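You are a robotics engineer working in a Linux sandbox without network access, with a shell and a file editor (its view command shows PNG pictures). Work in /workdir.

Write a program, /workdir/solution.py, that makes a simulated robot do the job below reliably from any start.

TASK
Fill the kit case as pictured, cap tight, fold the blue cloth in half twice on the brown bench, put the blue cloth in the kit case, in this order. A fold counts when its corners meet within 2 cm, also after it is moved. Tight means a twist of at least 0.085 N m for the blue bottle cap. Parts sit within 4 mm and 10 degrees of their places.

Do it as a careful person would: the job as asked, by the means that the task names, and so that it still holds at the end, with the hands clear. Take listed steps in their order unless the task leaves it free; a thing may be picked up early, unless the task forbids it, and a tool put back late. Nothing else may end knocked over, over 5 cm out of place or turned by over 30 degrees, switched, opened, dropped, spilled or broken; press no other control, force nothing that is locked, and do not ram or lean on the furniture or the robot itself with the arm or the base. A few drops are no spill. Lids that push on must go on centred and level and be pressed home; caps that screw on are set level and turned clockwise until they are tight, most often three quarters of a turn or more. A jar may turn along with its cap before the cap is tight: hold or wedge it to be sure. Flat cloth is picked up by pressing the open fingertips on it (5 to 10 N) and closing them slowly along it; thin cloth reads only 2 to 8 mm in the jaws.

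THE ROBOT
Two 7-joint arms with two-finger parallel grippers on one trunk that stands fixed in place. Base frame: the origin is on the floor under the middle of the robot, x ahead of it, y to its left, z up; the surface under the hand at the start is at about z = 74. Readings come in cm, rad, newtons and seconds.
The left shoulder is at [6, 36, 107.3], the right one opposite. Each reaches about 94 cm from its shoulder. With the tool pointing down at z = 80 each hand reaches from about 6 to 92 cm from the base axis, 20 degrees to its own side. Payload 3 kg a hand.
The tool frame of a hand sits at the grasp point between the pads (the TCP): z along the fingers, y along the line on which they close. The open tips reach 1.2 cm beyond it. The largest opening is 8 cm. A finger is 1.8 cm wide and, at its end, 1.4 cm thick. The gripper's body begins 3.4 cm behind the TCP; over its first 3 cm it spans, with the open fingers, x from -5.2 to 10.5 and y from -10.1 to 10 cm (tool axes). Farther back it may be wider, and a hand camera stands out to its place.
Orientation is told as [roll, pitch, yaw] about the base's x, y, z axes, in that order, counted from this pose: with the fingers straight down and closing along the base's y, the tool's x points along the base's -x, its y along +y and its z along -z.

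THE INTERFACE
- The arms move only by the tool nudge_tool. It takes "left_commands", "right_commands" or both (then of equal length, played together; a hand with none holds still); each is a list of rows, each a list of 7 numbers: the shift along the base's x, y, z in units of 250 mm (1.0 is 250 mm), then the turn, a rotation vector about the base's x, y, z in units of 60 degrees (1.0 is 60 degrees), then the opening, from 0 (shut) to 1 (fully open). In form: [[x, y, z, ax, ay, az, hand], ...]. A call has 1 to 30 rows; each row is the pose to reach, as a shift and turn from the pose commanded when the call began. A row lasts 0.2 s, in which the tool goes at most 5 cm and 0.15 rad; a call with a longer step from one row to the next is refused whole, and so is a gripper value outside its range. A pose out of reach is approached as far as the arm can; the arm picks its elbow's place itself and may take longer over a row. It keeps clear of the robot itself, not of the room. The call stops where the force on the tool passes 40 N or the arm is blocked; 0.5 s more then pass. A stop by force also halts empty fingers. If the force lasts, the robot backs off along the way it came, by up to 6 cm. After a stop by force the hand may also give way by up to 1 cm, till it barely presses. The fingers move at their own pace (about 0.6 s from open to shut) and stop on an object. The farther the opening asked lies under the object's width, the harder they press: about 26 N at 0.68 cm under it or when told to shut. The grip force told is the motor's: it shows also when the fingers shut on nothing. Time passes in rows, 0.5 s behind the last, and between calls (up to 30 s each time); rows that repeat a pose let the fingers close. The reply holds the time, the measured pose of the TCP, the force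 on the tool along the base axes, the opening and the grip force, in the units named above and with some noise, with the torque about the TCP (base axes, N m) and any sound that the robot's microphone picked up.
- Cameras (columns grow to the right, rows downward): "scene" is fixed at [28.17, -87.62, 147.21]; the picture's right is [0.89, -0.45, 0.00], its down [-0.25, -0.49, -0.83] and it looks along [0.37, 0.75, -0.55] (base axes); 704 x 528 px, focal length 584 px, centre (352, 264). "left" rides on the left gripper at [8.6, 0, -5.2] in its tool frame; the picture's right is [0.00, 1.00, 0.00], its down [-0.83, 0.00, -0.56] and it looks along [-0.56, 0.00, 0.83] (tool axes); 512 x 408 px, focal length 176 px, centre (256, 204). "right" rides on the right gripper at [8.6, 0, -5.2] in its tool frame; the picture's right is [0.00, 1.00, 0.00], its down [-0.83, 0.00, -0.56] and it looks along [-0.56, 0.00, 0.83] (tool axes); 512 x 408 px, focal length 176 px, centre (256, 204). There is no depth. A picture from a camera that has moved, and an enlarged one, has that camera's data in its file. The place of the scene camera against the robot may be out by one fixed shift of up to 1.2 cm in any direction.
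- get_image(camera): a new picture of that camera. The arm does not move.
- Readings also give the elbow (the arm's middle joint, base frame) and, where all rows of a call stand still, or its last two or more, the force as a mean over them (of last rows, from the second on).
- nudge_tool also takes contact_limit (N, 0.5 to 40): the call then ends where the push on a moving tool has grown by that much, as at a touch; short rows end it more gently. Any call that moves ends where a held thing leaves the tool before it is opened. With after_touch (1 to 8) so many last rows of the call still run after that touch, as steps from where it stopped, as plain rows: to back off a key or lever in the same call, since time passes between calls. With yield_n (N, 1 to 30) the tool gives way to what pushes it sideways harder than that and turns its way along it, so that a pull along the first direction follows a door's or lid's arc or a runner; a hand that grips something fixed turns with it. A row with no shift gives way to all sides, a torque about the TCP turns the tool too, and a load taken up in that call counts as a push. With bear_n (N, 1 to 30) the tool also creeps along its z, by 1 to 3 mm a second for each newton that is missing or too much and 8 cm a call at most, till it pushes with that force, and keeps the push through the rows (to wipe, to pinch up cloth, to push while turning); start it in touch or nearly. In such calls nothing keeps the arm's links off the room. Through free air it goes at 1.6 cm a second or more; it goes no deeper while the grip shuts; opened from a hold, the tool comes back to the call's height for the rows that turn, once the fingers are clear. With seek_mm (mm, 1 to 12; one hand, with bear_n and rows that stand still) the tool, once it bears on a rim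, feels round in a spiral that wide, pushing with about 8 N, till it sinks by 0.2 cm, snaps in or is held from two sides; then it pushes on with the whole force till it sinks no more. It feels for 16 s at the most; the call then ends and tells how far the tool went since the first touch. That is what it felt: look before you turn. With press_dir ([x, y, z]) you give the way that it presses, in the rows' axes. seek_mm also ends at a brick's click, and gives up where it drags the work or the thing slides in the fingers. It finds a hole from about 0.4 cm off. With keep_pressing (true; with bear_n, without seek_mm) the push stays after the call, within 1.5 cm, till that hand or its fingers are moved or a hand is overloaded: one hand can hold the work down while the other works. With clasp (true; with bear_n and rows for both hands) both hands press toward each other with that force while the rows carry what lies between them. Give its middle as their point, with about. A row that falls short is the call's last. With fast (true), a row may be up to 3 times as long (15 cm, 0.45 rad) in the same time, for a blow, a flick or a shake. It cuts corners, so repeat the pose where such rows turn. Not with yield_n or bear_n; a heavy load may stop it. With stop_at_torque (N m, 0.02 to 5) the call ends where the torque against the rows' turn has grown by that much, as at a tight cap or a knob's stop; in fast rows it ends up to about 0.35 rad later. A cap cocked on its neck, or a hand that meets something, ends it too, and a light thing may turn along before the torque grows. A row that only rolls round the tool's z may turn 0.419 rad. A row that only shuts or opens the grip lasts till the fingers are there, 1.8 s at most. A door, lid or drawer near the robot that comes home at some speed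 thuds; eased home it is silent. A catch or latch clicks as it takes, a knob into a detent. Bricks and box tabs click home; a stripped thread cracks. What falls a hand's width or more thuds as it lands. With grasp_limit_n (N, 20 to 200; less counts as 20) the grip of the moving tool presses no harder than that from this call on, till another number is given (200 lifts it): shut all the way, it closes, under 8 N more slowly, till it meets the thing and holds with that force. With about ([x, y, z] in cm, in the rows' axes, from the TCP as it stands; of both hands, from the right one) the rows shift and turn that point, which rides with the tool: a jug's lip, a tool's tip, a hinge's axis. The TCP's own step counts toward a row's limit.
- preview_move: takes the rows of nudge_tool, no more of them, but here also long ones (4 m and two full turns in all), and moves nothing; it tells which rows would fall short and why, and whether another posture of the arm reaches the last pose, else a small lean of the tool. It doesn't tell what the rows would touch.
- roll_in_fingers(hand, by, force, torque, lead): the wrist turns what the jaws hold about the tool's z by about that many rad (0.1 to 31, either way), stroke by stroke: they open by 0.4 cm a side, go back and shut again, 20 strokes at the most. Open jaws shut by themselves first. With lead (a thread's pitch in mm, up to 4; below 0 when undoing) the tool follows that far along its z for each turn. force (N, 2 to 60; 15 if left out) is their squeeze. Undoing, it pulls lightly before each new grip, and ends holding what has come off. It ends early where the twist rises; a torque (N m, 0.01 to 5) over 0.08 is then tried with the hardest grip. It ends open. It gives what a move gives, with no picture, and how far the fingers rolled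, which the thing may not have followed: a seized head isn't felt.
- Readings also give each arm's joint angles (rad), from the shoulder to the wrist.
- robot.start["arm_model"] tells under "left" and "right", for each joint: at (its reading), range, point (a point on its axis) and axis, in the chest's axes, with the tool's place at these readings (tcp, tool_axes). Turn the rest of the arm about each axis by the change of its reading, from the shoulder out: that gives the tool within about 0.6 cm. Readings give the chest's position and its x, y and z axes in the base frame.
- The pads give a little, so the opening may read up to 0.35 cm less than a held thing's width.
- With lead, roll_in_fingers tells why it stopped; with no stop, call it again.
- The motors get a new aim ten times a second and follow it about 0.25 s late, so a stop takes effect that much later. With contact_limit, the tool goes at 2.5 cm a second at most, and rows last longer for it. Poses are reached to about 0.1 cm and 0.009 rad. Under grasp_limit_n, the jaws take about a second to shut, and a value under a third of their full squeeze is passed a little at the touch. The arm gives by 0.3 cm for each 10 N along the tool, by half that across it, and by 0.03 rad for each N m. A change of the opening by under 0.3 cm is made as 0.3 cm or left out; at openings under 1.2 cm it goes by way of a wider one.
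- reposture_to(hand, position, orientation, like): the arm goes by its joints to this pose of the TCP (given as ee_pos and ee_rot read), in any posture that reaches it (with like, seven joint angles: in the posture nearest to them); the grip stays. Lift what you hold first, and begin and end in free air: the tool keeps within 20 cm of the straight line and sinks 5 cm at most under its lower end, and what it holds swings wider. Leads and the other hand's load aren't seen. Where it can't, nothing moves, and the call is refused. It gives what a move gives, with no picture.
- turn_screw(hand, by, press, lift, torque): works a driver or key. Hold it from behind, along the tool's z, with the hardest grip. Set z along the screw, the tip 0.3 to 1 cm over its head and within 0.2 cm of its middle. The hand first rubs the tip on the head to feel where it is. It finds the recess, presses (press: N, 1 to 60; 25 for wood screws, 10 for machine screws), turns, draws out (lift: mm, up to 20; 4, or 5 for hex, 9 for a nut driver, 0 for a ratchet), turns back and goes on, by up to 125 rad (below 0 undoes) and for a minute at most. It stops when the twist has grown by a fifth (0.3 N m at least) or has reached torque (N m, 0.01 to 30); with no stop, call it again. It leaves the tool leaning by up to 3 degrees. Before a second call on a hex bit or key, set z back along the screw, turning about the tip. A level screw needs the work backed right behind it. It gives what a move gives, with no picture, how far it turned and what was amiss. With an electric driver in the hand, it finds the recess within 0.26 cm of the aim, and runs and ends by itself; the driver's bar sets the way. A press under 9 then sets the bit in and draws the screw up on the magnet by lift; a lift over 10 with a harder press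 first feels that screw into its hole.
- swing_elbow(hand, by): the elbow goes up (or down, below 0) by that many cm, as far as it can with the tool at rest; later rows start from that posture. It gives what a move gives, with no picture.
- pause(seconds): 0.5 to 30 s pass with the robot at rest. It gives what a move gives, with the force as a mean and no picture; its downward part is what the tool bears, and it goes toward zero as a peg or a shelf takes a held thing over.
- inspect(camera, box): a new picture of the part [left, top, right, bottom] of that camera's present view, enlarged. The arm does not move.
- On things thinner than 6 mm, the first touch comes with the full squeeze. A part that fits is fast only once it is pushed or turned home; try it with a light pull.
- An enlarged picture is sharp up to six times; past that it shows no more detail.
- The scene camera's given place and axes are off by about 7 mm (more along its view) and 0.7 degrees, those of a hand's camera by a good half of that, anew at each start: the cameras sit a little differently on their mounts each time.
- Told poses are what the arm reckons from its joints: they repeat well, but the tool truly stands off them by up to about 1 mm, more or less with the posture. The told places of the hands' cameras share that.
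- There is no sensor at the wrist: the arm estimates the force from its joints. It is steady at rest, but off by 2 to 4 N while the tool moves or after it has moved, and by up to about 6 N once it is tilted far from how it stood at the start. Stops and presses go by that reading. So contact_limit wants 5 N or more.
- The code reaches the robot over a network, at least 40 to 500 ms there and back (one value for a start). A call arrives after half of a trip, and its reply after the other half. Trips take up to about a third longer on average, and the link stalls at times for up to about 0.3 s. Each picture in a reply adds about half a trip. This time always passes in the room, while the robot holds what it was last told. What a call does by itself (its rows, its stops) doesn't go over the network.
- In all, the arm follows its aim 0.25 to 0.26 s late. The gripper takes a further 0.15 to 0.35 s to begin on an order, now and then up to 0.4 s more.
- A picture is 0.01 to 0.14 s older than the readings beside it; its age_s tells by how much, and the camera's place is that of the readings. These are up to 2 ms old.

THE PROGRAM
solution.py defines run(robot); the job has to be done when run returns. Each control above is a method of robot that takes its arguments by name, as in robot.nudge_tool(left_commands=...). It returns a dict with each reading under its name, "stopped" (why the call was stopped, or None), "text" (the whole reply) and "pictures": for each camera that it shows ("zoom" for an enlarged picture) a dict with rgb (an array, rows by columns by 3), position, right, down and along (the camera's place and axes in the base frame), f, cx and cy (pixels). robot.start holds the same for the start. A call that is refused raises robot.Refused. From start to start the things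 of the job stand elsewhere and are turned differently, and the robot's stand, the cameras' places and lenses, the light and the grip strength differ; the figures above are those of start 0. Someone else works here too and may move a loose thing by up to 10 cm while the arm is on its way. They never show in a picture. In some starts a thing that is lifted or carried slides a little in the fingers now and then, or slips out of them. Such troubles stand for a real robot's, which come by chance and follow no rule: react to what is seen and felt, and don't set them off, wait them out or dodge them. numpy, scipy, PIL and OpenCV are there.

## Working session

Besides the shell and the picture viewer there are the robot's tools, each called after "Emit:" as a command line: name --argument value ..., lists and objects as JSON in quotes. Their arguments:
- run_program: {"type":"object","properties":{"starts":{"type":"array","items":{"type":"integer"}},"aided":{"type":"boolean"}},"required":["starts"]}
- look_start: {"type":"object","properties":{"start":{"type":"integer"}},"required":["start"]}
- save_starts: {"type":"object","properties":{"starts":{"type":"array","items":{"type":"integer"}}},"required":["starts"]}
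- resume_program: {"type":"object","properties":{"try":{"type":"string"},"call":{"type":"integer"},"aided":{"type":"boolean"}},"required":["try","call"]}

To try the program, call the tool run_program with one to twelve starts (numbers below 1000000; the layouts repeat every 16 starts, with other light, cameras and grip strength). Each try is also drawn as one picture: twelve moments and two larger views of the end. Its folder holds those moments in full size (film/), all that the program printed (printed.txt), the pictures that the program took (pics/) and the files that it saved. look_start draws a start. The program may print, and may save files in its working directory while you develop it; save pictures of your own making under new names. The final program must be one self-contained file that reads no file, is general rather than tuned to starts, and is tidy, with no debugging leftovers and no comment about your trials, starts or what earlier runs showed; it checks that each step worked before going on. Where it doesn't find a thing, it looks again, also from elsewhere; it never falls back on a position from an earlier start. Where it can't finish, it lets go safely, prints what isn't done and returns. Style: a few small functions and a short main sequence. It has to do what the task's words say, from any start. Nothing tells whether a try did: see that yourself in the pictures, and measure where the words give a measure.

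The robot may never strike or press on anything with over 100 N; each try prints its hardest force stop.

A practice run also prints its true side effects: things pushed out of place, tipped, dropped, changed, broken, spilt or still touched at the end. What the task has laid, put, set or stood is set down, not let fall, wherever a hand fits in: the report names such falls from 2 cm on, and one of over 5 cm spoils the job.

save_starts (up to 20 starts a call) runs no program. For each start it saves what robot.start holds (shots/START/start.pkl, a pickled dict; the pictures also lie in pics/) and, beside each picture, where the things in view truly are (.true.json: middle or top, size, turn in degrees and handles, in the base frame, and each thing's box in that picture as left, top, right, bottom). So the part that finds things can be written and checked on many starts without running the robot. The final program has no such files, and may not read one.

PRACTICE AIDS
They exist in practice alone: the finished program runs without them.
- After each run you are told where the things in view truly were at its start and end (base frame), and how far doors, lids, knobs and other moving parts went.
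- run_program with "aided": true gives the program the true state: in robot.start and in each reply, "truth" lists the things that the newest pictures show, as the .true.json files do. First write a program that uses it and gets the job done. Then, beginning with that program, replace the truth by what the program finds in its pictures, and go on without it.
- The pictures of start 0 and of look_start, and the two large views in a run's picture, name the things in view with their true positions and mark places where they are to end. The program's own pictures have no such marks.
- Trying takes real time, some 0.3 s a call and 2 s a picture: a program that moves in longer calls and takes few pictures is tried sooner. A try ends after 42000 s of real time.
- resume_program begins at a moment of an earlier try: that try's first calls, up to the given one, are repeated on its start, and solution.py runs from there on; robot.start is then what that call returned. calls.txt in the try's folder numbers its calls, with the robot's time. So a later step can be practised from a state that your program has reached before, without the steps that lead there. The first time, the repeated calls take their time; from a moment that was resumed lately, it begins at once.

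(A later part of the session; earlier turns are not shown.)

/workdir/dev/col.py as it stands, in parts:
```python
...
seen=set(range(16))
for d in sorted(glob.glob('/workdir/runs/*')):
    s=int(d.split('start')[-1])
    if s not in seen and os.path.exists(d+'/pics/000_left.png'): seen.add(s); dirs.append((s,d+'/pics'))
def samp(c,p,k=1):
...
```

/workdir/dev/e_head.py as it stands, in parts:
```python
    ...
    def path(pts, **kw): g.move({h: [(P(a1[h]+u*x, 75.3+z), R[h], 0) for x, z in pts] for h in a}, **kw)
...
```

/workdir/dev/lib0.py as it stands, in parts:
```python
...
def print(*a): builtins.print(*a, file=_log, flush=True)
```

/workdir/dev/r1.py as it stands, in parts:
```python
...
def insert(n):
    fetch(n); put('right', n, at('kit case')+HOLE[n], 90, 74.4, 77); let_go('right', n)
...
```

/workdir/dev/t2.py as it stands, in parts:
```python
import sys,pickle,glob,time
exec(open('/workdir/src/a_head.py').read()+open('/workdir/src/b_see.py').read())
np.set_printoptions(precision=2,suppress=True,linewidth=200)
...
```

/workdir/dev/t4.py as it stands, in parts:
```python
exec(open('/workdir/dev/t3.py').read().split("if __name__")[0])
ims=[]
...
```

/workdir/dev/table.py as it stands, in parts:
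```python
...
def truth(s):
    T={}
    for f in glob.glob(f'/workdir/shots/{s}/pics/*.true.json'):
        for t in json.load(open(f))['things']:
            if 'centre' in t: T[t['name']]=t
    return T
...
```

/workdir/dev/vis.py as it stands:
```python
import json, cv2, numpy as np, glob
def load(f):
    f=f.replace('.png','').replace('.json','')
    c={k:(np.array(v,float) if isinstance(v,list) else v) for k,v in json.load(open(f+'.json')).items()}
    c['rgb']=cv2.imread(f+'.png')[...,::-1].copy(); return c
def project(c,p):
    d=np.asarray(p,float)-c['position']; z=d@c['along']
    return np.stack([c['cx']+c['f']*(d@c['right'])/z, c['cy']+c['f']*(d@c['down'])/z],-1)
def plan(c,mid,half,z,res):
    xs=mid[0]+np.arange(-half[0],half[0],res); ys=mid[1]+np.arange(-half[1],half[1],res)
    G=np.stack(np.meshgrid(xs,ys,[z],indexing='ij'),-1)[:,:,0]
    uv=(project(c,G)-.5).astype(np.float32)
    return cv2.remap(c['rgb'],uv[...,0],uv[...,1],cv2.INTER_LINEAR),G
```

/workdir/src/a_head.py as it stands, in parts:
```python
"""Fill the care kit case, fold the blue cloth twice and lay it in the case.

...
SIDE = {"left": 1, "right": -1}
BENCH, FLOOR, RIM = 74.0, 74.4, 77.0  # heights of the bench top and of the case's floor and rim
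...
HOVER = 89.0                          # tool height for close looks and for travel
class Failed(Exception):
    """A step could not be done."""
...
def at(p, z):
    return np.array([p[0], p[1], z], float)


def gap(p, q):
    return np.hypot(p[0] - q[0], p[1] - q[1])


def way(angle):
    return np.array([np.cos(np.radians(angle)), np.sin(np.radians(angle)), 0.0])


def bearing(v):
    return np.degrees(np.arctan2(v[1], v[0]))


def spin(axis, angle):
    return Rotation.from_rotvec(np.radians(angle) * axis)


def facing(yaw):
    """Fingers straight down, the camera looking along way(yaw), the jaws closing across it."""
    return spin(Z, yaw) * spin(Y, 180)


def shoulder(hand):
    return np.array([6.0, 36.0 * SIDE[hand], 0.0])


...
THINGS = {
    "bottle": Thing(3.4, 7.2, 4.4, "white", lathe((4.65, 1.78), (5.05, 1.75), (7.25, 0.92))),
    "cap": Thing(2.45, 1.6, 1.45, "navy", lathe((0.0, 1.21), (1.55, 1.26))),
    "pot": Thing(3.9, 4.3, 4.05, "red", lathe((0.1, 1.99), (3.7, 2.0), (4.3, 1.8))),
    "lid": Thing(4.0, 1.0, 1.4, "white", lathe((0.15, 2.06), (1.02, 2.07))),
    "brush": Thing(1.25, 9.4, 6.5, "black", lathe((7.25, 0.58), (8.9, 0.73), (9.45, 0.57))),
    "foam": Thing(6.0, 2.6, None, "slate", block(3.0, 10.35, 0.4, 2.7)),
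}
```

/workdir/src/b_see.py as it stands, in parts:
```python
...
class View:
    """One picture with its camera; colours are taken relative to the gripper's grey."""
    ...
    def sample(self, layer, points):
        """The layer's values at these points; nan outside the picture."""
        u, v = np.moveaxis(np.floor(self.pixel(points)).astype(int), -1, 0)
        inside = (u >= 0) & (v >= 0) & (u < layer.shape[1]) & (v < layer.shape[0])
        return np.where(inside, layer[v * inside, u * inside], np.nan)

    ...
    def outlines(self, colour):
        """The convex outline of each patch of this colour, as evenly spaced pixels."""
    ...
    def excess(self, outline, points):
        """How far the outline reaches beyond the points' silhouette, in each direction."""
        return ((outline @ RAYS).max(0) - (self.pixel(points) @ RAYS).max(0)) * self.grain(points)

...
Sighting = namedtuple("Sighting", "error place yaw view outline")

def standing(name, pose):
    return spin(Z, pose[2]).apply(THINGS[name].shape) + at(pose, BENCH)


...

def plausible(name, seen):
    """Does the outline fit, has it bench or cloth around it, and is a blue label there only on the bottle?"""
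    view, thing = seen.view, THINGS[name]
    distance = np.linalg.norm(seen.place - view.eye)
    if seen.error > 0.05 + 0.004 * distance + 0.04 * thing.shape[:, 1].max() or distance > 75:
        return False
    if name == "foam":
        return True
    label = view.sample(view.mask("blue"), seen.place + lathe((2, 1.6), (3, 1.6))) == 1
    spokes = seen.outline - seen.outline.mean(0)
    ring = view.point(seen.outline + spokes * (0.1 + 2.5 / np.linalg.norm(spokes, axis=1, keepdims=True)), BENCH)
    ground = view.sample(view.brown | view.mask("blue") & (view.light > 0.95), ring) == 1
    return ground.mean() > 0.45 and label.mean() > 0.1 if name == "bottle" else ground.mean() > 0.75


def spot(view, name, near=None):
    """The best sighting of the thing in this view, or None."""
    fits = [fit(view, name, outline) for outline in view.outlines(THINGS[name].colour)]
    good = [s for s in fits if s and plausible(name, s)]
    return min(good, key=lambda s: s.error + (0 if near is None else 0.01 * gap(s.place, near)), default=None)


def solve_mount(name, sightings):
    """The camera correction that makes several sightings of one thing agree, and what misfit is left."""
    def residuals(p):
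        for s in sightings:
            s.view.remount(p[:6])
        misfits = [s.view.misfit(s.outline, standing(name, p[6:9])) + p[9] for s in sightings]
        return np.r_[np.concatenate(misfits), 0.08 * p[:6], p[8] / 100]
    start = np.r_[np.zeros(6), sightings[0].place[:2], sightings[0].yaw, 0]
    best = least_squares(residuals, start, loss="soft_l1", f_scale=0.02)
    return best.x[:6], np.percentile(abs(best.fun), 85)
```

View /workdir/tmp/a.png

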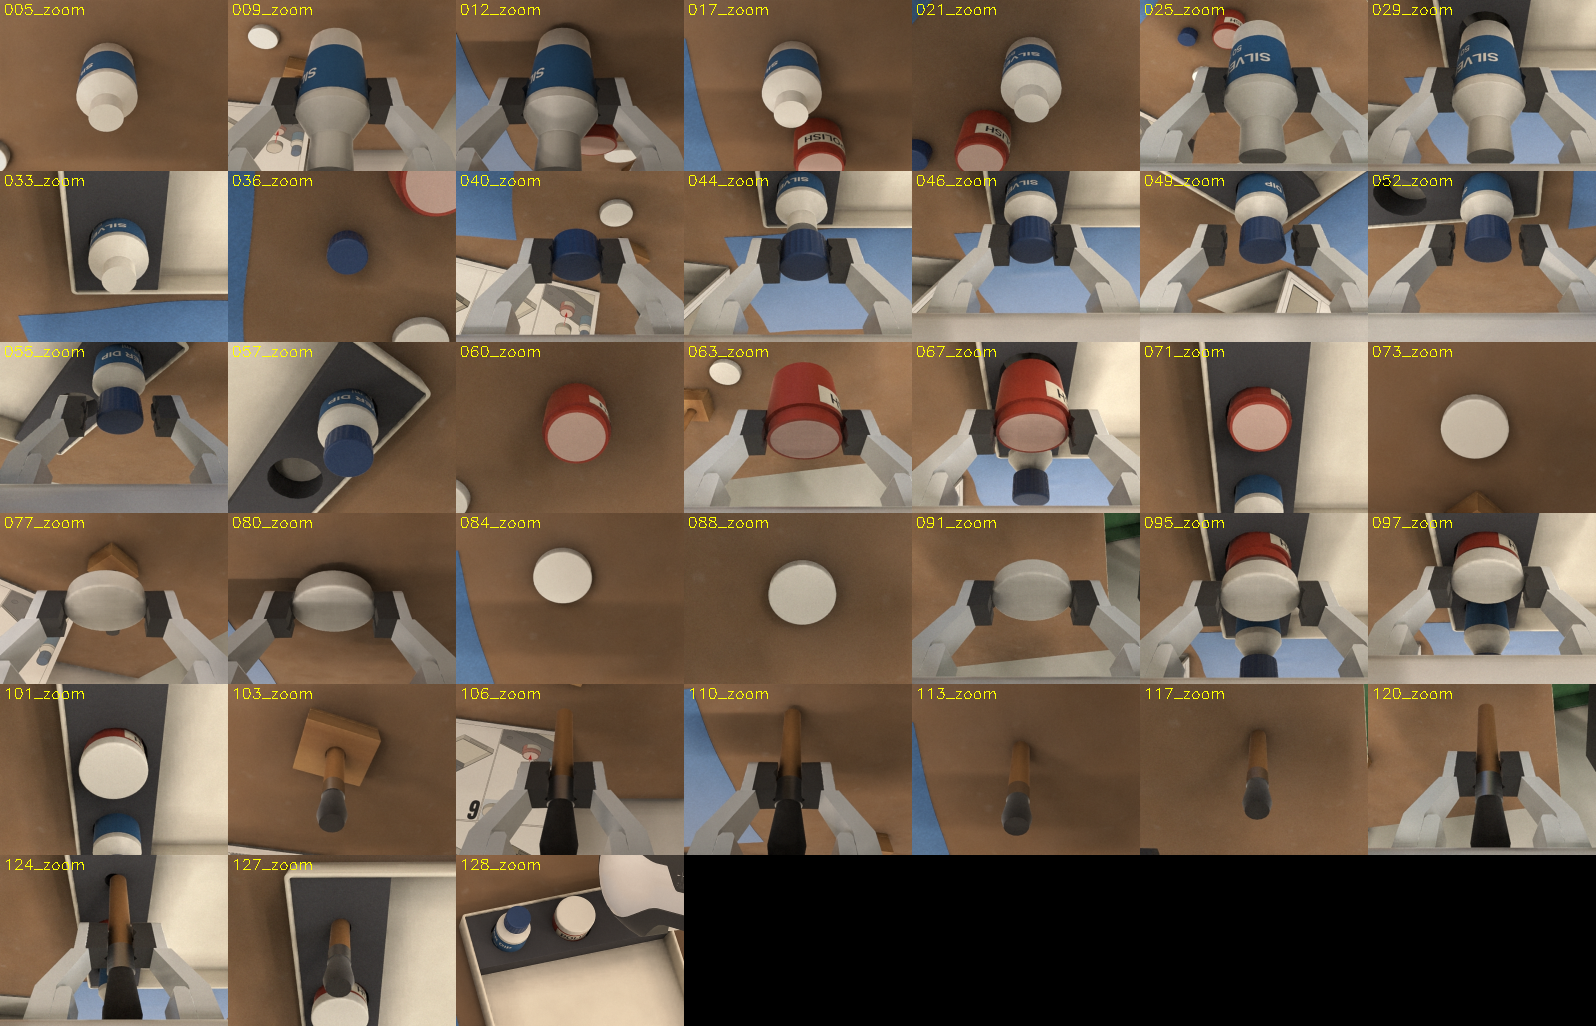

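```bash
cd /workdir; sed -i 's/0.4, 2.7))/0.4, 2.6))/' src/a_head.py; python3 - <<'E'
import sys; sys.path.insert(0,'/workdir/dev')
from vis import *; from table import truth
import os
L=[]
for d in sorted(glob.glob('/workdir/runs/*')):
    if os.path.exists(d+'/pics/000_left.json'):
        s=int(d.split('start')[-1]); p=json.load(open(d+'/pics/000_left.json'))['position']; L.append((round(p[1]-truth(s%16)['kit case']['centre'][1],1),s,d,p))
L.sort(reverse=True); print(L[:3])
c=load(L[0][2]+'/pics/000_left'); im=cv2.resize(c['rgb'][...,::-1],None,fx=2,fy=2)
for y in range(50,100,10):
    a,b=(2*project(c,[[10,y,0],[100,y,0]])).astype(int); cv2.line(im,a,b,(0,255,255),1); cv2.putText(im,str(y),b,0,.5,(0,0,255),1)
cv2.imwrite('tmp/a.png',im[:600,200:900])
E
```

```text
[(94.6, 128, '/workdir/runs/027_start128', [17.68, 72.57, 107.13]), (94.6, 128, '/workdir/runs/026_start128', [17.68, 72.57, 107.13]), (94.6, 128, '/workdir/runs/021_start128', [17.68, 72.57, 107.13])]
```

View /workdir/tmp/a.png

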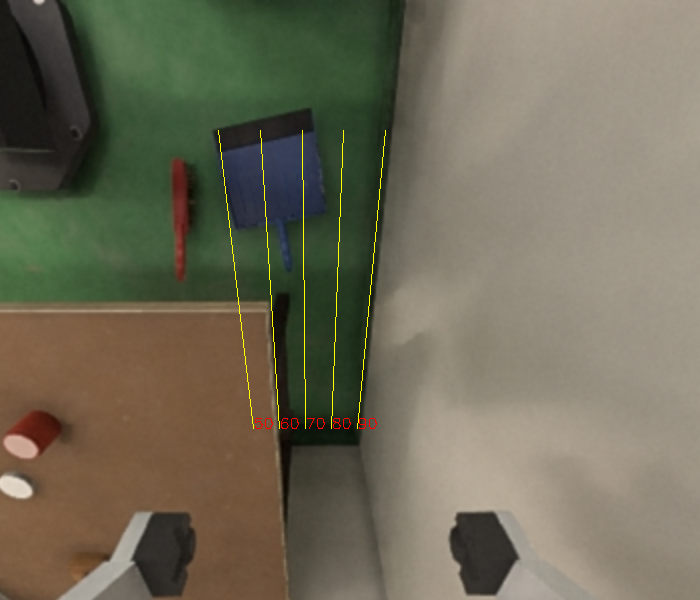

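```bash
cd /workdir/src; python3 - <<'E'
s=open('b_see.py').read()
a=s.index('def standing'); b=s.index('def plausible')
s=s[:a]+'''def standing(name, pose, level=BENCH):
    return spin(Z, pose[2]).apply(THINGS[name].shape) + at(pose, level)


def fit(view, name, outline, level=BENCH):
    """The upright pose, with the foot at this level, that best explains the outline."""
    flat = view.point(outline, level + THINGS[name].shape[:, 2].mean())
    start = at((flat.min(0) + flat.max(0)) / 2, 0)
    if abs(view.excess(outline, standing(name, start, level)).mean()) > 0.15 * THINGS[name].width + 0.2:
        return None
    best = least_squares(lambda p: np.r_[view.misfit(outline, standing(name, p, level)), p[2] / 100], start,
                         loss="soft_l1", f_scale=0.05)
    return Sighting(np.percentile(abs(best.fun), 70), at(best.x, level), best.x[2], view, outline)


'''+s[b:]
a=s.index('def spot'); b=s.index('def solve_mount')
s=s[:a]+'''def sightings(view, name, level=BENCH):
    fits = (fit(view, name, outline, level) for outline in view.outlines(THINGS[name].colour))
    return [seen for seen in fits if seen and plausible(name, seen)]


def spot(view, name, near=None, level=BENCH):
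    """The best sighting of the thing in this view, or None."""
    return min(sightings(view, name, level), default=None,
               key=lambda seen: seen.error + (0 if near is None else 0.02 * gap(seen.place, near)))


'''+s[b:]
s=s.replace('def solve_mount(name, sightings):','def solve_mount(name, seen):').replace('for s in sightings:','for s in seen:').replace('for s in sightings]','for s in seen]').replace('sightings[0]','seen[0]')
open('b_see.py','w').write(s)
E
cat > c_rig.py <<'E'


# ---------------------------------------------------------------- the robot

class Rig:
    """Moves the hands to poses in the base frame and takes pictures with their cameras."""

    def __init__(self, robot):
        self.robot, self.state = robot, robot.start
        self.aim = {hand: (*self.pose(hand), 8.0) for hand in SIDE}
        self.mount = {hand: np.zeros(6) for hand in SIDE}
        self.grey = {hand: np.median(robot.start["pictures"][hand]["rgb"][-20:-4, 150:360], (0, 1)) for hand in SIDE}

    def pose(self, hand):
        turn = Rotation.from_euler("xyz", self.state[hand + "_ee_rot"]) * facing(0)
        return np.array(self.state[hand + "_ee_pos"]), turn

    def width(self, hand):
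        return self.state[hand + "_width"]

    def sync(self, hand):
        """Take the measured pose as the commanded one; true while the hand presses on nothing."""
        self.aim[hand] = (*self.pose(hand), self.aim[hand][2])

    def move(self, paths, step=4.5, turn=0.14, rows=1, hold=0, **options):
        """Lead each hand through its (position, rotation, opening) points; None keeps a value. Tells of a stop."""
        tracks = {hand: [self.aim[hand]] for hand in paths}
        for points in zip(*paths.values()):
            legs = [(t[-1], [a if b is None else b for a, b in zip(t[-1], point)])
                    for t, point in zip(tracks.values(), points)]
            count = int(np.ceil(max(max(rows, np.linalg.norm(b[0] - a[0]) / step, (b[1] * a[1].inv()).magnitude() / turn)
                                    for a, b in legs)))
            for track, (a, b) in zip(tracks.values(), legs):
                swing = (b[1] * a[1].inv()).as_rotvec()
                track += [(a[0] + k * (b[0] - a[0]), Rotation.from_rotvec(k * swing) * a[1], a[2] + k * (b[2] - a[2]))
                          for k in np.arange(1, count + 1) / count]
        tracks = {hand: track[1:] + track[-1:] * hold for hand, track in tracks.items()}
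        for first in range(0, max(map(len, tracks.values())), 30):
            stopped = self.play({hand: track[first:first + 30] for hand, track in tracks.items()}, options)
            if stopped:
                return stopped
        return None

    def play(self, tracks, options):
        commands = {}
        for hand, track in tracks.items():
            origin, turned, _ = self.aim[hand]
            commands[hand + "_commands"] = [
                np.r_[(p - origin) / 25, (r * turned.inv()).as_rotvec() * 3 / np.pi, np.clip(o / 8, 0, 1)].tolist()
                for p, r, o in track]
            self.aim[hand] = track[-1]
        self.state = self.robot.nudge_tool(**commands, **options)
        if self.state["stopped"] or "out of reach" in self.state["text"]:
            for hand in tracks:
                self.sync(hand)
        return self.state["stopped"]

    def go(self, hand, position=None, rotation=None, opening=None, **options):
        return self.move({hand: [(position, rotation, opening)]}, **options)

    def travel(self, hand, position, yaw, opening=None):
        """Through free air: up first, then across, then down."""
        self.sync(hand)
        start, turned, _ = self.aim[hand]
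        high = max(start[2], position[2])
        between = ((bearing(turned.apply(-X)) + 220) % 360 - 220 + yaw) / 2
        self.move({hand: [(at(start, max(start[2], min(high, HOVER))), None, None),
                          (at((start + position) / 2, high), facing(between), None),
                          (at(position, max(position[2], min(high, HOVER + 4))), facing(yaw), opening),
                          (position, None, None)]}, step=3.5)

    def settle(self, hand, position, rotation):
        """Take out what the last move left of the way to this pose."""
        for _ in range(3):
            self.sync(hand)
            if np.linalg.norm(self.aim[hand][0] - position) < 0.04 or self.go(hand, position, rotation, step=1):
                break

    def park(self, hand):
        self.travel(hand, at(shoulder(hand) + 25 * X + 19 * SIDE[hand] * Y, 100), 0, 8)

    def look(self, hand, target=None, half=7.0):
        """An enlarged picture: around the target, or else of all that lies short of the fingers."""
        box = [96, 0, 416, 255]
        if target is not None:
            position, rotation = self.pose(hand)
            ray = rotation.inv().apply(target - position) - (8.6, 0, -5.2)
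            u, v, w = 176 * np.array([ray[1], ray @ (-0.83, 0, -0.56), half]) / max(ray @ (-0.56, 0, 0.83), 5)
            w = np.clip(w, 43, 255)
            u, v = np.clip(256 + u, w, 512 - w), np.clip(204 + v, 0.797 * w, 408 - 0.797 * w)
            box = [int(u - w), int(v - 0.797 * w), int(u + w), int(v + 0.797 * w)]
        return View(self.robot.inspect(camera=hand, box=box)["pictures"]["zoom"], self.grey[hand], self.mount[hand])

    def calibrate(self, hand, name, place):
        """Find how the hand's camera really sits by looking at one thing from several sides."""
        seen = []
        for yaw, ahead, z in ((-45, -3, 97), (-90, 1, 91), (0, -6, 91), (90, 1, 91), (0, 6, 91)):
            self.travel(hand, at(place + ahead * way(yaw), z), yaw, 8)
            seen.append(spot(self.look(hand, None if name == "foam" else place + 2 * Z), name, place))
        seen = [s for s in seen if s]
        mount, misfit = solve_mount(name, seen) if len(seen) > 3 else (None, np.inf)
        if misfit < 0.15:
            self.mount[hand] = mount
        return misfit < 0.15
E
cat > d_kit.py <<'E'


# ---------------------------------------------------------------- finding the parts

PARTS = ("bottle", "cap", "pot", "lid", "brush")
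HOLES = {"bottle": 6.45, "pot": -0.5, "brush": -6.95}  # along the foam strip, from its middle
REACH = 76.0                                           # from the shoulder, with the fingers down


def box_gap(points, centre, yaw, back, front, half):
    """Signed distances from a rectangle that stands at centre and is turned by yaw."""
    along, across = (points - centre) @ way(yaw), (points - centre) @ way(yaw + 90)
    out = np.array([np.maximum(-back - along, along - front), abs(across) - half])
    return np.linalg.norm(np.maximum(out, 0), axis=0) + np.minimum(out.max(0), 0)


class Bench:
    """What has been seen on the bench."""

    def __init__(self, rig):
        self.rig = rig
        self.foam = None                 # latest sighting of the case's foam strip
        self.loose = dict.fromkeys(PARTS)  # places of the parts that are not yet in the case
        self.packed = {}                 # places of those that are
        self.stand = None                # place of the brush's block
        self.tall = np.empty((0, 3))     # points covered by the leaflet and other big pale things
        self.bare = np.empty((0, 3))     # points with bare bench all around

    def find_case(self):
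        for x, y in ((46, -32), (62, -32), (32, -32), (46, -12), (46, -50), (54, -25)):
            self.rig.travel("right", at((x, y), 104), 0, 8)
            self.foam = spot(self.rig.look("right"), "foam")
            if self.foam:
                return
        raise Failed("the kit case is not in sight")

    def measure_case(self):
        """Look at the foam strip from straight above; a held part hangs beyond it."""
        for _ in range(4):
            before = self.foam
            self.rig.travel("right", at(before.place + 7 * way(before.yaw), 91), before.yaw)
            self.foam = spot(self.rig.look("right"), "foam", before.place)
            if not self.foam:
                self.find_case()
            elif gap(self.foam.place, before.place) < 1:
                return
        raise Failed("the holes in the case cannot be made out")

    def survey(self, hand, x, y):
        """Look down from a point given relative to the foam strip, and note what is there."""
        self.rig.travel(hand, at(self.foam.place + (x, y, 0), 104), 0, 8)
        view, found = self.rig.look(hand), {}
        for name in self.loose:
            taken = [*found.values(), *self.packed.values()]
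            fresh = [s for s in sightings(view, name) if all(gap(s.place, p) > 2.5 for p in taken)]
            if fresh:
                found[name] = min(fresh, key=lambda s: s.error).place
        self.loose.update(found)
        if hand == "left":
            grid = np.stack(np.meshgrid(np.arange(15, 100.0), np.arange(-10, 70.0), BENCH, indexing="ij"), -1)[:, :, 0]
            pale = np.uint8(view.sample(abs(view.warm) < 0.25, grid) == 1)
            brown = np.uint8(view.sample(view.brown, grid) == 1)
            self.tall = np.r_[self.tall, grid[cv2.morphologyEx(pale, cv2.MORPH_OPEN, np.ones((9, 9))) > 0]]
            self.bare = np.r_[self.bare, grid[cv2.erode(brown, np.ones((7, 7)), borderValue=0) > 0]]
        return found

    def search(self, name):
        for hand, x, y in (("left", -12, 58), ("left", 6, 58), ("left", -12, 36), ("left", 0, 72),
                           ("right", -12, 0), ("right", -12, 28), ("right", 2, 14), ("right", 2, -12)):
            self.rig.park("left" if hand == "right" else "right")
            if name in self.survey(hand, x, y):
                return self.loose[name]
        raise Failed(f"the {name} is not in sight")

    def room(self, name, place, yaw):
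        """The least gap between a hand that holds the part here and the things around."""
        thing, gaps = THINGS[name], [2.5]
        others = [(p, THINGS[k].width / 2, THINGS[k].height) for k, p in self.loose.items() if k != name and p is not None]
        if self.stand is not None and (name != "brush" or gap(self.stand, place) > 1.5):
            others.append((self.stand, 3.2, 2.5))
        others.append((self.tall, 0, 30))
        for points, radius, height in others:
            boxes = [(1.2, 1.2, thing.width / 2 + 3.4), (thing.width / 2,) * 3]
            if height > thing.grip + 2.6:
                boxes += [(4, 4.5, 10.1), (10.5, 0, 3)]
            gaps += [np.min(box_gap(points, place, yaw, *box), initial=9) - radius for box in boxes]
        return min(gaps)

    def best_yaw(self, hand, name, place):
        liked = 0 if hand == "left" else 60
        return max(range(-120, 106, 15), key=lambda yaw: self.room(name, place, yaw) - abs(yaw - liked) / 200)

    def handover_place(self, name):
        """A bare spot within reach of both hands."""
        def merit(p):
            return (min(self.room(name, p, 0), self.room(name, p, 60)) - gap(p, self.foam.place) / 100
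                    - max(0, gap(p, shoulder("right")) - REACH + 2) - max(0, 29 - gap(p, shoulder("left"))))
        spots = sorted(np.unique(self.bare, axis=0), key=lambda p: gap(p, shoulder("right")))
        spots = [p for p in spots if gap(p, shoulder("left")) < REACH][:400]
        if not spots:
            raise Failed("there is no room to pass parts from hand to hand")
        return max(spots, key=merit)

    def locate(self, hand, name):
        """Hover over the part and measure it; gives its place and the yaw to take it with, or None."""
        for swing in (0, 0, -70, 70):
            place = self.loose[name]
            in_stand = name == "brush" and (self.stand is None or gap(place, self.stand) < 2)
            yaw = self.best_yaw(hand, name, place)
            self.rig.travel(hand, at(place, HOVER), np.clip(yaw + swing, -150, 105), 8)
            view = self.rig.look(hand, place + THINGS[name].height * 0.6 * Z)
            seen = spot(view, name, place, BENCH + 0.5 * in_stand)
            if seen:
                self.loose[name] = seen.place
                if gap(seen.place, place) < 1.5:
                    return seen.place, yaw
        self.loose[name] = None
        return None


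# ---------------------------------------------------------------- handling the parts

def holds(rig, hand, name):
    return abs(rig.width(hand) - THINGS[name].width) < 0.45


def lower(rig, hand, z):
    """Go straight down to z or till something is touched; gives the height reached."""
    rig.go(hand, at(rig.aim[hand][0], z), step=0.25, contact_limit=6)
    return rig.pose(hand)[0][2]


def pick(bench, hand, name):
    """Take the part from the bench; gives its foot relative to the tool, in tool axes, or None."""
    rig, thing, found = bench.rig, THINGS[name], bench.locate(hand, name)
    if found is None:
        return None
    place, yaw = found
    grasp = place + thing.grip * Z
    rig.travel(hand, at(place, HOVER - 2), yaw, thing.width + 2)
    if rig.go(hand, grasp + 0.3 * Z, contact_limit=10):
        return None
    rig.settle(hand, grasp, facing(yaw))
    rig.go(hand, opening=0)
    position, rotation = rig.pose(hand)
    if not holds(rig, hand, name):
        rig.go(hand, opening=thing.width + 2)
        return None
    rig.move({hand: [(grasp + 0.5 * Z, None, 0), (at(grasp, HOVER - 3 + thing.grip), None, 0)]}, step=1.5)
    return rotation.inv().apply(place - position) * (1, 0, 1)


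def bring(rig, hand, foot, place, yaw):
    """Carry the held part till its foot is just over the place."""
    goal = place - facing(yaw).apply(foot) + 0.8 * Z
    rig.travel(hand, at(goal, max(rig.aim[hand][0][2], goal[2] + 3)), yaw)
    rig.go(hand, goal + 2 * Z, step=2)
    if not rig.go(hand, goal, contact_limit=8):
        rig.settle(hand, goal, facing(yaw))


def let_go(rig, hand, name):
    width = THINGS[name].width
    rig.move({hand: [(None, None, width + more) for more in (-0.2, 0.3, 0.8, 1.5, 2)]})
    rig.sync(hand)
    rig.go(hand, at(rig.aim[hand][0], HOVER), step=2)


def pass_over(bench, name):
    """The left hand stands the part where the right hand reaches it."""
    rig, foot = bench.rig, pick(bench, "left", name)
    if foot is not None:
        place = bench.handover_place(name)
        bring(rig, "left", foot, place, bench.best_yaw("left", name, place))
        lower(rig, "left", BENCH + foot[2] - 0.5)
        bench.loose[name] = place if holds(rig, "left", name) else None
        let_go(rig, "left", name)
    rig.park("left")


def fetch(bench, name):
    """Get the part into the right hand; gives its foot in tool axes."""
    for _ in range(6):
        place = bench.search(name) if bench.loose[name] is None else bench.loose[name]
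        if gap(place, shoulder("right")) > REACH:
            pass_over(bench, name)
            continue
        bench.rig.park("left")
        foot = pick(bench, "right", name)
        if foot is not None:
            bench.loose[name] = None
            if holds(bench.rig, "right", name):
                return foot
    raise Failed(f"the {name} could not be picked up")


def unload(rig):
    """Draw back from a press till the hand barely touches."""
    rig.go("right", rig.aim["right"][0] + 0.033 * max(rig.state["right_contact_force"][2], 0) * Z)
    rig.sync("right")


def seat(rig, foot, place, yaw, depth):
    """Set the held part into or onto what is at place, where it sinks by depth. True if it did."""
    bring(rig, "right", foot, place, yaw)
    home = place[2] + foot[2] - depth
    for _ in range(2):
        if lower(rig, "right", home - 0.5) < home + depth / 2:
            return True
        rig.go("right", rows=3, bear_n=10, seek_mm=6)
        unload(rig)
    return lower(rig, "right", home - 0.5) < home + depth / 2


def pack(bench, name):
    """Stand the bottle, the pot or the brush in its hole."""
    rig = bench.rig
    for _ in range(3):
        foot = fetch(bench, name)
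        bench.measure_case()
        yaw = bench.foam.yaw + 90
        hole = at(bench.foam.place + HOLES[name] * way(yaw), BENCH + THINGS["foam"].height)
        if holds(rig, "right", name) and seat(rig, foot, hole, yaw, hole[2] - FLOOR) and holds(rig, "right", name):
            position, rotation = rig.pose("right")
            bench.packed[name] = at(position + rotation.apply(foot), FLOOR)
            del bench.loose[name]
            return let_go(rig, "right", name)
    raise Failed(f"the {name} is not in its hole")


def tight(rig):
    """Does the pressed cap resist a short turn with well over the twist asked for?"""
    stopped = rig.go("right", None, spin(Z, -6) * rig.aim["right"][1], rows=3, bear_n=20, stop_at_torque=0.13)
    return "torque" in (stopped or "")


def screw_cap(bench):
    """Turn the cap home in strokes, pressing down so that the bottle does not turn along."""
    rig = bench.rig
    foot = fetch(bench, "cap")
    if not seat(rig, foot, bench.packed["bottle"] + THINGS["bottle"].height * Z, 90, 0.9):
        raise Failed("the cap does not go onto the bottle")
    del bench.loose["cap"]
    start = rig.pose("right")[0]
    for stroke in range(6):
        rig.settle("right", start - min(0.17 * stroke, 0.45) * Z, facing(90))
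        rig.go("right", opening=0)
        rig.move({"right": [(None, facing(yaw), 0) for yaw in (90, 90, 90, 90, -15, -120)]}, turn=0.145, bear_n=20)
        done = tight(rig)
        unload(rig)
        rig.go("right", opening=4)
        if done:
            return let_go(rig, "right", "cap")
        rig.move({"right": [(None, facing(yaw), 4) for yaw in (-15, 90)]})
    raise Failed("the cap is not tight")


def press_lid(bench):
    rig = bench.rig
    foot = fetch(bench, "lid")
    if not seat(rig, foot, bench.packed["pot"] + THINGS["pot"].height * Z, 90, 0.55):
        raise Failed("the lid does not go onto the pot")
    del bench.loose["lid"]
    rig.go("right", rows=12, bear_n=30)
    clicked = "heard" in rig.state["text"]
    unload(rig)
    let_go(rig, "right", "lid")
    if not clicked:
        raise Failed("the lid did not click")


def look_around(rig):
    """Find the case and the parts, and true up both hand cameras on them."""
    bench = Bench(rig)
    rig.park("left")
    for _ in range(3):
        bench.find_case()
        if rig.calibrate("right", "foam", bench.foam.place):
            break
    for _ in range(3):
        bench.survey("left", 6, 58)
        if rig.calibrate("left", "pot", bench.search("pot")):
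            break
    bench.stand = bench.search("brush")
    return bench


def fill_case(bench):
    pack(bench, "bottle")
    screw_cap(bench)
    pack(bench, "pot")
    press_lid(bench)
    pack(bench, "brush")
E
cat > z_main.py <<'E'


def run(robot):
    rig = Rig(robot)
    try:
        bench = look_around(rig)
        fill_case(bench)
    except (Failed, robot.Refused) as reason:
        print("Not done:", reason)
E
cat > ../dev/dbg.py <<'E'


import os, builtins, functools
_log = open('log.txt', 'w'); TRUTH = {}; RIG = []
VAR = int(os.getcwd().split('start')[-1].split('_')[0])//16
np.set_printoptions(precision=2, suppress=True, linewidth=200)
def print(*a): builtins.print('%.0f' % RIG[0].state['clock'] if RIG else '', *a, file=_log, flush=True)
def _note(r):
    for t in r.get('truth') or []:
        if 'centre' in t: TRUTH[t['name'].split()[-1]] = t
class Spy:
    def __init__(s, robot): s.r = robot; s.start = robot.start; s.Refused = robot.Refused; s.n = 0; _note(robot.start)
    def __getattr__(s, name):
        def call(**kw):
            r = getattr(s.r, name)(**kw); _note(r); s.n += 1
            st = r.get('stopped') or ''
            if st and 'as much as was asked' not in st and 'torque grew' not in st: print('STOP #%d' % s.n, st[:130])
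            for l in r['text'].split('\n'):
                if l.startswith('heard') or 'out of reach' in l or 'seek_mm' in kw and ('felt' in l or 'sank' in l or 'seek' in l): print('  #%d' % s.n, l[:170])
            return r
        return call
_init = Rig.__init__
def _i(s, robot): _init(s, Spy(robot)); RIG.append(s)
Rig.__init__ = _i
def wrap(owner, name, after=None, before=None):
    f = getattr(owner, name) if owner else globals()[name]
    def g(*a, **k):
        if before: before(*a)
        r = f(*a, **k)
        if after: after(r, *a)
        return r
    setattr(owner, name, g) if owner else globals().__setitem__(name, g)
def terr(n, p): return (p[:2]-TRUTH[n]['centre'][:2]) if n in TRUTH else p[:2]
def tstate(n): return '%s %s tilt %s yaw %s' % (n, TRUTH[n]['centre'], TRUTH[n]['tilt'], TRUTH[n]['yaw']) if n in TRUTH else n
HELD = {}
def inhand(rig, hand, foot):
    if not TRUTH: return ''
    n = HELD[hand]; p, R = rig.pose(hand); rig.look(hand, p-Z, 6); t = TRUTH[n]
    return '%s tilt %s' % (R.inv().apply(t['centre']-p)+THINGS[n].height/2*Z-foot, t['tilt'])
wrap(Rig, 'calibrate', lambda r, s, h, n, p: r or print('CAL FAILED', h))
wrap(Bench, 'search', lambda r, s, n: print('search #%d' % s.rig.robot.n, n, terr(n, r)))
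wrap(Bench, 'locate', lambda r, s, h, n: (HELD.__setitem__(h, n), print('locate #%d' % s.rig.robot.n, h, n, *(('NONE', tstate(n)) if r is None else (terr(n, r[0]), r[1], 'room %.1f' % s.room(n, *r))))))
wrap(None, 'pick', lambda r, b, h, n: r is not None and holds(b.rig, h, n) or print('PICK FAILED', b.rig.width(h)))
wrap(None, 'bring', lambda r, rig, h, foot, *a: print('  inhand', inhand(rig, h, foot), 'w', rig.width(h)))
wrap(None, 'seat', lambda r, rig, foot, place, yaw, depth: print('  seat', r, rig.pose('right')[0]-place-(foot[2]-depth)*Z))
wrap(None, 'tight', lambda r, rig: print('  tight', r, rig.pose('right')[0]))
wrap(None, 'let_go', lambda r, rig, h, n: TRUTH and (rig.look(h, at(rig.aim[h][0], 78)), print('  left', tstate(n))))
E
cat a_head.py b_see.py c_rig.py d_kit.py z_main.py ../dev/dbg.py > ../solution.py; python3 -m pyflakes ../solution.py 2>/dev/null | head
```

```text
(no output)
```

Emit:
run_program --starts '[209,211,213,214,215,216,218,220]' --aided true

```text
start 209: the program ran to its end; ended at 635 s after 316 calls; force stops 0; side effects: kit brush on the floor; picture: runs/034_start209/film.png
truly, at the start (base frame, cm): silver dip bottle middle [55.4, 30.1, 77.6], turned 78.0 degrees; red polish pot middle [65.5, 22.0, 76.1], turned 85.0 degrees; round brush middle [71.9, 18.4, 79.2], turned 70.0 degrees; blue bottle cap middle [52.2, 22.5, 74.8], turned 43.0 degrees; white pot lid middle [76.3, 31.2, 74.5], turned -166.0 degrees; blue cloth middle [60.6, -1.2, 74.0], its own corners [[44.3, 13.9, 74.1], [45.5, -16.3, 74.1], [75.9, -15.7, 74.1], [74.7, 14.5, 74.1]], 100% lying open; brown bench top [79.0, -2.0, 74.0], turned -90.0 degrees; kit case top [61.0, -32.0, 74.4], turned -90.0 degrees; kit case middle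 [64.0, -32.0, 75.5], turned -90.0 degrees; brush block middle [71.9, 18.4, 75.2], turned -110.0 degrees
truly, at the end (base frame, cm): silver dip bottle middle [74.8, -25.3, 78.0], turned 156.0 degrees; red polish pot middle [74.9, -32.3, 76.5], turned 139.0 degrees; round brush middle [6.5, -61.6, 0.7], turned 111.0 degrees; blue bottle cap middle [74.8, -25.3, 81.0], turned -45.0 degrees; white pot lid middle [74.9, -32.3, 78.5], turned -119.0 degrees; blue cloth middle [60.6, -1.2, 74.0], its own corners [[44.3, 13.9, 74.1], [45.5, -16.3, 74.1], [75.9, -15.7, 74.1], [74.7, 14.5, 74.1]], 100% lying open; brown bench top [79.0, -2.0, 74.0], turned -90.0 degrees; kit case top [61.3, -31.9, 74.4], turned -90.0 degrees; kit case middle [64.3, -31.9, 75.5], turned -90.0 degrees

start 211: the program ran to its end; ended at 273 s after 179 calls; force stops 0; side effects: none; picture: runs/034_start211/film.png
truly, at the start (base frame, cm): silver dip bottle middle [39.7, 26.0, 77.6], turned 147.0 degrees; red polish pot middle [69.7, 16.3, 76.2], turned 85.0 degrees; round brush middle [51.9, 34.3, 79.2], turned 119.0 degrees; blue bottle cap middle [64.9, 40.7, 74.8], turned 70.0 degrees; white pot lid middle [40.7, 39.2, 74.5], turned 68.0 degrees; blue cloth middle [57.2, 5.3, 74.0], its own corners [[40.7, 20.2, 74.1], [42.4, -10.0, 74.1], [72.7, -9.0, 74.1], [71.1, 21.2, 74.1]], 100% lying open; brown bench top [64.0, 3.0, 74.0], turned -90.0 degrees; kit case top [46.0, -27.0, 74.4], turned -90.0 degrees; brush block middle [51.9, 34.3, 75.2], turned -61.0 degrees; kit case middle [49.0, -27.0, 75.5], turned -90.0 degrees; care kit leaflet middle [83.7, -9.0, 87.3], turned -94.0 degrees
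truly, at the end (base frame, cm): silver dip bottle middle [59.6, -20.4, 78.0], turned 174.0 degrees; red polish pot middle [39.0, -7.0, 76.1], turned 84.0 degrees; round brush middle [51.9, 34.3, 79.2], turned 119.0 degrees; blue bottle cap middle [59.6, -20.4, 81.3], turned -116.0 degrees; white pot lid middle [40.7, 39.2, 74.5], turned 68.0 degrees; blue cloth middle [57.2, 5.3, 74.0], its own corners [[40.7, 20.2, 74.1], [42.4, -10.0, 74.1], [72.7, -9.0, 74.1], [71.1, 21.2, 74.1]], 100% lying open; brown bench top [64.0, 3.0, 74.0], turned -90.0 degrees; kit case top [46.0, -27.0, 74.4], turned -90.0 degrees; kit case middle [49.0, -27.0, 75.5], turned -90.0 degrees; care kit leaflet middle [83.7, -9.0, 87.3], turned -94.0 degrees

start 213: the program ran to its end; ended at 428 s after 236 calls; force stops 0; side effects: none; picture: runs/034_start213/film.png
truly, at the start (base frame, cm): silver dip bottle middle [51.9, 21.5, 77.6], turned 180.0 degrees; red polish pot middle [71.7, 29.1, 76.1], turned -112.0 degrees; round brush middle [54.9, 28.1, 79.2], turned 83.0 degrees; blue bottle cap middle [68.2, 19.9, 74.8], turned -161.0 degrees; white pot lid middle [49.5, 36.3, 74.5], turned -71.0 degrees; blue cloth middle [60.0, -1.9, 74.0], its own corners [[43.7, 13.2, 74.1], [45.0, -17.1, 74.1], [75.3, -16.4, 74.1], [74.1, 13.9, 74.1]], 100% lying open; brown bench top [69.0, -2.0, 74.0], turned -90.0 degrees; kit case top [51.0, -32.0, 74.4], turned -90.0 degrees; kit case middle [54.0, -32.0, 75.5], turned -90.0 degrees; brush block middle [54.9, 28.1, 75.2], turned -97.0 degrees; care kit leaflet middle [88.3, 3.4, 87.3], turned -96.0 degrees
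truly, at the end (base frame, cm): silver dip bottle middle [64.6, -25.3, 78.0], turned 104.0 degrees; red polish pot middle [64.6, -32.4, 76.5], turned -90.0 degrees; round brush middle [64.5, -38.9, 79.1], turned 104.0 degrees; blue bottle cap middle [64.6, -25.3, 81.0], turned -117.0 degrees; white pot lid middle [64.6, -32.4, 78.5], turned -11.0 degrees; blue cloth middle [60.0, -1.9, 74.0], its own corners [[43.7, 13.1, 74.1], [45.0, -17.1, 74.1], [75.3, -16.4, 74.1], [74.1, 13.9, 74.1]], 100% lying open; brown bench top [69.0, -2.0, 74.0], turned -90.0 degrees; kit case top [51.0, -31.9, 74.4], turned -90.0 degrees; kit case middle [54.0, -31.9, 75.5], turned -90.0 degrees; brush block middle [54.9, 28.2, 75.2], turned -97.0 degrees

start 214: the program ran to its end; ended at 322 s after 155 calls; force stops 0; side effects: none; picture: runs/034_start214/film.png
truly, at the start (base frame, cm): silver dip bottle middle [42.4, 17.3, 77.6], turned 95.0 degrees; red polish pot middle [47.6, 25.9, 76.1], turned 19.0 degrees; round brush middle [65.8, 28.8, 79.2], turned 113.0 degrees; blue bottle cap middle [33.7, 19.5, 74.8], turned 112.0 degrees; white pot lid middle [74.7, 17.6, 74.5], turned -156.0 degrees; blue cloth middle [42.4, -1.1, 74.0], its own corners [[26.3, 14.2, 74.1], [27.2, -16.0, 74.1], [57.5, -15.8, 74.1], [56.7, 14.5, 74.1]], 100% lying open; brown bench top [59.0, -2.0, 74.0], turned -90.0 degrees; kit case top [41.0, -32.0, 74.4], turned -90.0 degrees; brush block middle [65.8, 28.8, 75.2], turned -67.0 degrees; kit case middle [44.0, -32.0, 75.5], turned -90.0 degrees; care kit leaflet middle [77.3, -9.7, 87.3], turned -85.0 degrees
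truly, at the end (base frame, cm): silver dip bottle middle [54.5, -25.5, 78.0], turned 14.0 degrees; red polish pot middle [54.6, -32.4, 76.5], turned 49.0 degrees; round brush middle [65.8, 28.8, 79.2], turned 113.0 degrees; blue bottle cap middle [54.5, -25.5, 81.0], turned -147.0 degrees; white pot lid middle [69.8, 14.6, 74.5], turned -157.0 degrees; blue cloth middle [42.4, -1.1, 74.0], its own corners [[26.3, 14.2, 74.1], [27.2, -16.0, 74.1], [57.5, -15.8, 74.1], [56.7, 14.5, 74.1]], 100% lying open; brown bench top [59.0, -2.0, 74.0], turned -90.0 degrees; kit case top [41.1, -32.0, 74.4], turned -90.0 degrees; kit case middle [44.1, -32.0, 75.5], turned -90.0 degrees; care kit leaflet middle [77.4, -9.7, 87.3], turned -86.0 degrees

start 215: the program ran to its end; ended at 119 s after 76 calls; force stops 0; side effects: none; picture: runs/034_start215/film.png
truly, at the start (base frame, cm): silver dip bottle middle [37.9, 48.3, 77.6], turned 138.0 degrees; red polish pot middle [33.7, 35.4, 76.1], turned 39.0 degrees; round brush middle [59.0, 23.6, 79.2], turned 81.0 degrees; blue bottle cap middle [48.4, 21.5, 74.8], turned -63.0 degrees; white pot lid middle [31.5, 24.7, 74.5], turned -101.0 degrees; blue cloth middle [36.0, 3.5, 74.0], its own corners [[19.8, 18.6, 74.1], [20.9, -11.6, 74.1], [51.3, -11.0, 74.1], [50.1, 19.2, 74.1]], 100% lying open; brown bench top [54.0, 3.0, 74.0], turned -90.0 degrees; kit case top [36.0, -27.0, 74.4], turned -90.0 degrees; brush block middle [59.0, 23.6, 75.2], turned -99.0 degrees; kit case middle [39.0, -27.0, 75.5], turned -90.0 degrees; care kit leaflet middle [76.8, -5.4, 87.3], turned -91.0 degrees
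truly, at the end (base frame, cm): silver dip bottle middle [39.5, 53.4, 75.8], turned 148.0 degrees; red polish pot middle [33.7, 35.4, 76.1], turned 39.0 degrees; round brush middle [59.0, 23.6, 79.2], turned 81.0 degrees; blue bottle cap middle [48.4, 21.5, 74.8], turned -63.0 degrees; white pot lid middle [31.5, 24.7, 74.5], turned -101.0 degrees; blue cloth middle [36.0, 3.5, 74.0], its own corners [[19.8, 18.6, 74.1], [20.9, -11.6, 74.1], [51.3, -11.0, 74.1], [50.1, 19.2, 74.1]], 100% lying open; brown bench top [54.0, 3.0, 74.0], turned -90.0 degrees; kit case top [36.0, -27.0, 74.4], turned -90.0 degrees; kit case middle [39.0, -27.0, 75.5], turned -90.0 degrees

start 216: the program ran to its end; ended at 187 s after 81 calls; force stops 0; side effects: none; picture: runs/034_start216/film.png
truly, at the start (base frame, cm): silver dip bottle middle [47.5, 26.4, 77.6], turned -97.0 degrees; red polish pot middle [53.3, 19.0, 76.1], turned 121.0 degrees; round brush middle [74.3, 18.1, 79.2], turned 71.0 degrees; blue bottle cap middle [42.1, 16.7, 74.8], turned 82.0 degrees; white pot lid middle [69.8, 35.3, 74.5], turned 95.0 degrees; blue cloth middle [56.9, -2.9, 74.0], its own corners [[41.0, 12.6, 74.1], [41.5, -17.7, 74.1], [71.9, -17.8, 74.1], [71.4, 12.5, 74.1]], 100% lying open; brown bench top [69.0, -2.0, 74.0], turned -90.0 degrees; kit case top [51.0, -32.0, 74.4], turned -90.0 degrees; kit case middle [54.0, -32.0, 75.5], turned -90.0 degrees; care kit leaflet middle [87.7, -13.6, 87.3], turned -102.0 degrees; brush block middle [74.3, 18.1, 75.2], turned -109.0 degrees
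truly, at the end (base frame, cm): silver dip bottle middle [64.5, -25.4, 78.0], turned -78.0 degrees; red polish pot middle [53.3, 19.0, 76.1], turned 121.0 degrees; round brush middle [74.3, 18.1, 79.2], turned 71.0 degrees; blue bottle cap middle [43.4, 10.4, 74.9], turned 116.0 degrees; white pot lid middle [69.8, 35.3, 74.5], turned 95.0 degrees; blue cloth middle [56.9, -2.9, 74.0], its own corners [[41.0, 12.6, 74.1], [41.5, -17.7, 74.1], [71.9, -17.8, 74.1], [71.4, 12.5, 74.1]], 100% lying open; brown bench top [69.0, -2.0, 74.0], turned -90.0 degrees; kit case top [51.0, -32.0, 74.4], turned -90.0 degrees; kit case middle [54.0, -32.0, 75.5], turned -90.0 degrees; care kit leaflet middle [87.7, -13.6, 87.3], turned -102.0 degrees

start 218: the program ran to its end; ended at 107 s after 55 calls; force stops 0; side effects: none; picture: runs/034_start218/film.png
truly, at the start (base frame, cm): silver dip bottle middle [39.0, 36.7, 77.6], turned -144.0 degrees; red polish pot middle [48.9, 32.5, 76.1], turned -74.0 degrees; round brush middle [51.5, 39.3, 79.2], turned 96.0 degrees; blue bottle cap middle [42.9, 53.5, 74.8], turned 52.0 degrees; white pot lid middle [35.7, 28.6, 74.5], turned -115.0 degrees; blue cloth middle [53.0, 6.7, 74.0], its own corners [[36.9, 22.0, 74.1], [37.7, -8.2, 74.1], [68.1, -8.0, 74.1], [67.3, 22.2, 74.1]], 100% lying open; brown bench top [64.0, 8.0, 74.0], turned -90.0 degrees; kit case top [46.0, -22.0, 74.4], turned -90.0 degrees; kit case middle [49.0, -22.0, 75.5], turned -90.0 degrees; brush block middle [51.5, 39.3, 75.2], turned -84.0 degrees
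truly, at the end (base frame, cm): silver dip bottle middle [39.0, 36.7, 77.6], turned -144.0 degrees; red polish pot middle [48.9, 32.5, 76.1], turned -74.0 degrees; round brush middle [51.5, 39.3, 79.2], turned 96.0 degrees; blue bottle cap middle [42.9, 53.5, 74.8], turned 52.0 degrees; white pot lid middle [35.7, 28.6, 74.5], turned -115.0 degrees; blue cloth middle [53.0, 6.7, 74.0], its own corners [[36.9, 22.0, 74.1], [37.7, -8.2, 74.1], [68.1, -8.0, 74.1], [67.3, 22.2, 74.1]], 100% lying open; brown bench top [64.0, 8.0, 74.0], turned -90.0 degrees; kit case top [46.0, -22.0, 74.4], turned -90.0 degrees; kit case middle [49.0, -22.0, 75.5], turned -90.0 degrees; brush block middle [51.5, 39.3, 75.2], turned -84.0 degrees

start 220: the program ran to its end; ended at 412 s after 214 calls; force stops 0; side effects: none; picture: runs/034_start220/film.png
truly, at the start (base frame, cm): silver dip bottle middle [64.6, 27.9, 77.6], turned -18.0 degrees; red polish pot middle [48.7, 21.5, 76.1], turned 161.0 degrees; round brush middle [70.7, 20.5, 79.2], turned 67.0 degrees; blue bottle cap middle [58.5, 32.6, 74.8], turned -101.0 degrees; white pot lid middle [44.9, 28.4, 74.5], turned -148.0 degrees; blue cloth middle [49.7, -7.0, 74.0], its own corners [[31.3, 5.4, 74.1], [37.2, -24.3, 74.1], [67.1, -18.9, 74.1], [61.2, 10.8, 74.1]], 100% lying open; brown bench top [64.0, -7.0, 74.0], turned -90.0 degrees; kit case top [46.0, -37.0, 74.4], turned -90.0 degrees; care kit leaflet middle [84.4, -12.3, 87.3], turned -87.0 degrees; kit case middle [49.0, -37.0, 75.5], turned -90.0 degrees; brush block middle [70.7, 20.5, 75.2], turned -113.0 degrees
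truly, at the end (base frame, cm): silver dip bottle middle [59.6, -30.6, 78.0], turned 26.0 degrees; red polish pot middle [59.5, -37.5, 76.5], turned 176.0 degrees; round brush middle [59.5, -43.9, 79.1], turned 105.0 degrees; blue bottle cap middle [59.6, -30.6, 81.1], turned -139.0 degrees; white pot lid middle [59.5, -37.5, 78.5], turned -119.0 degrees; blue cloth middle [49.7, -7.0, 74.0], its own corners [[31.3, 5.4, 74.1], [37.2, -24.3, 74.1], [67.1, -18.9, 74.1], [61.2, 10.8, 74.1]], 100% lying open; brown bench top [64.0, -7.0, 74.0], turned -90.0 degrees; kit case top [46.1, -36.9, 74.4], turned -90.0 degrees; kit case middle [49.1, -36.9, 75.5], turned -90.0 degrees; care kit leaflet middle [84.4, -12.3, 87.3], turned -87.0 degrees
```

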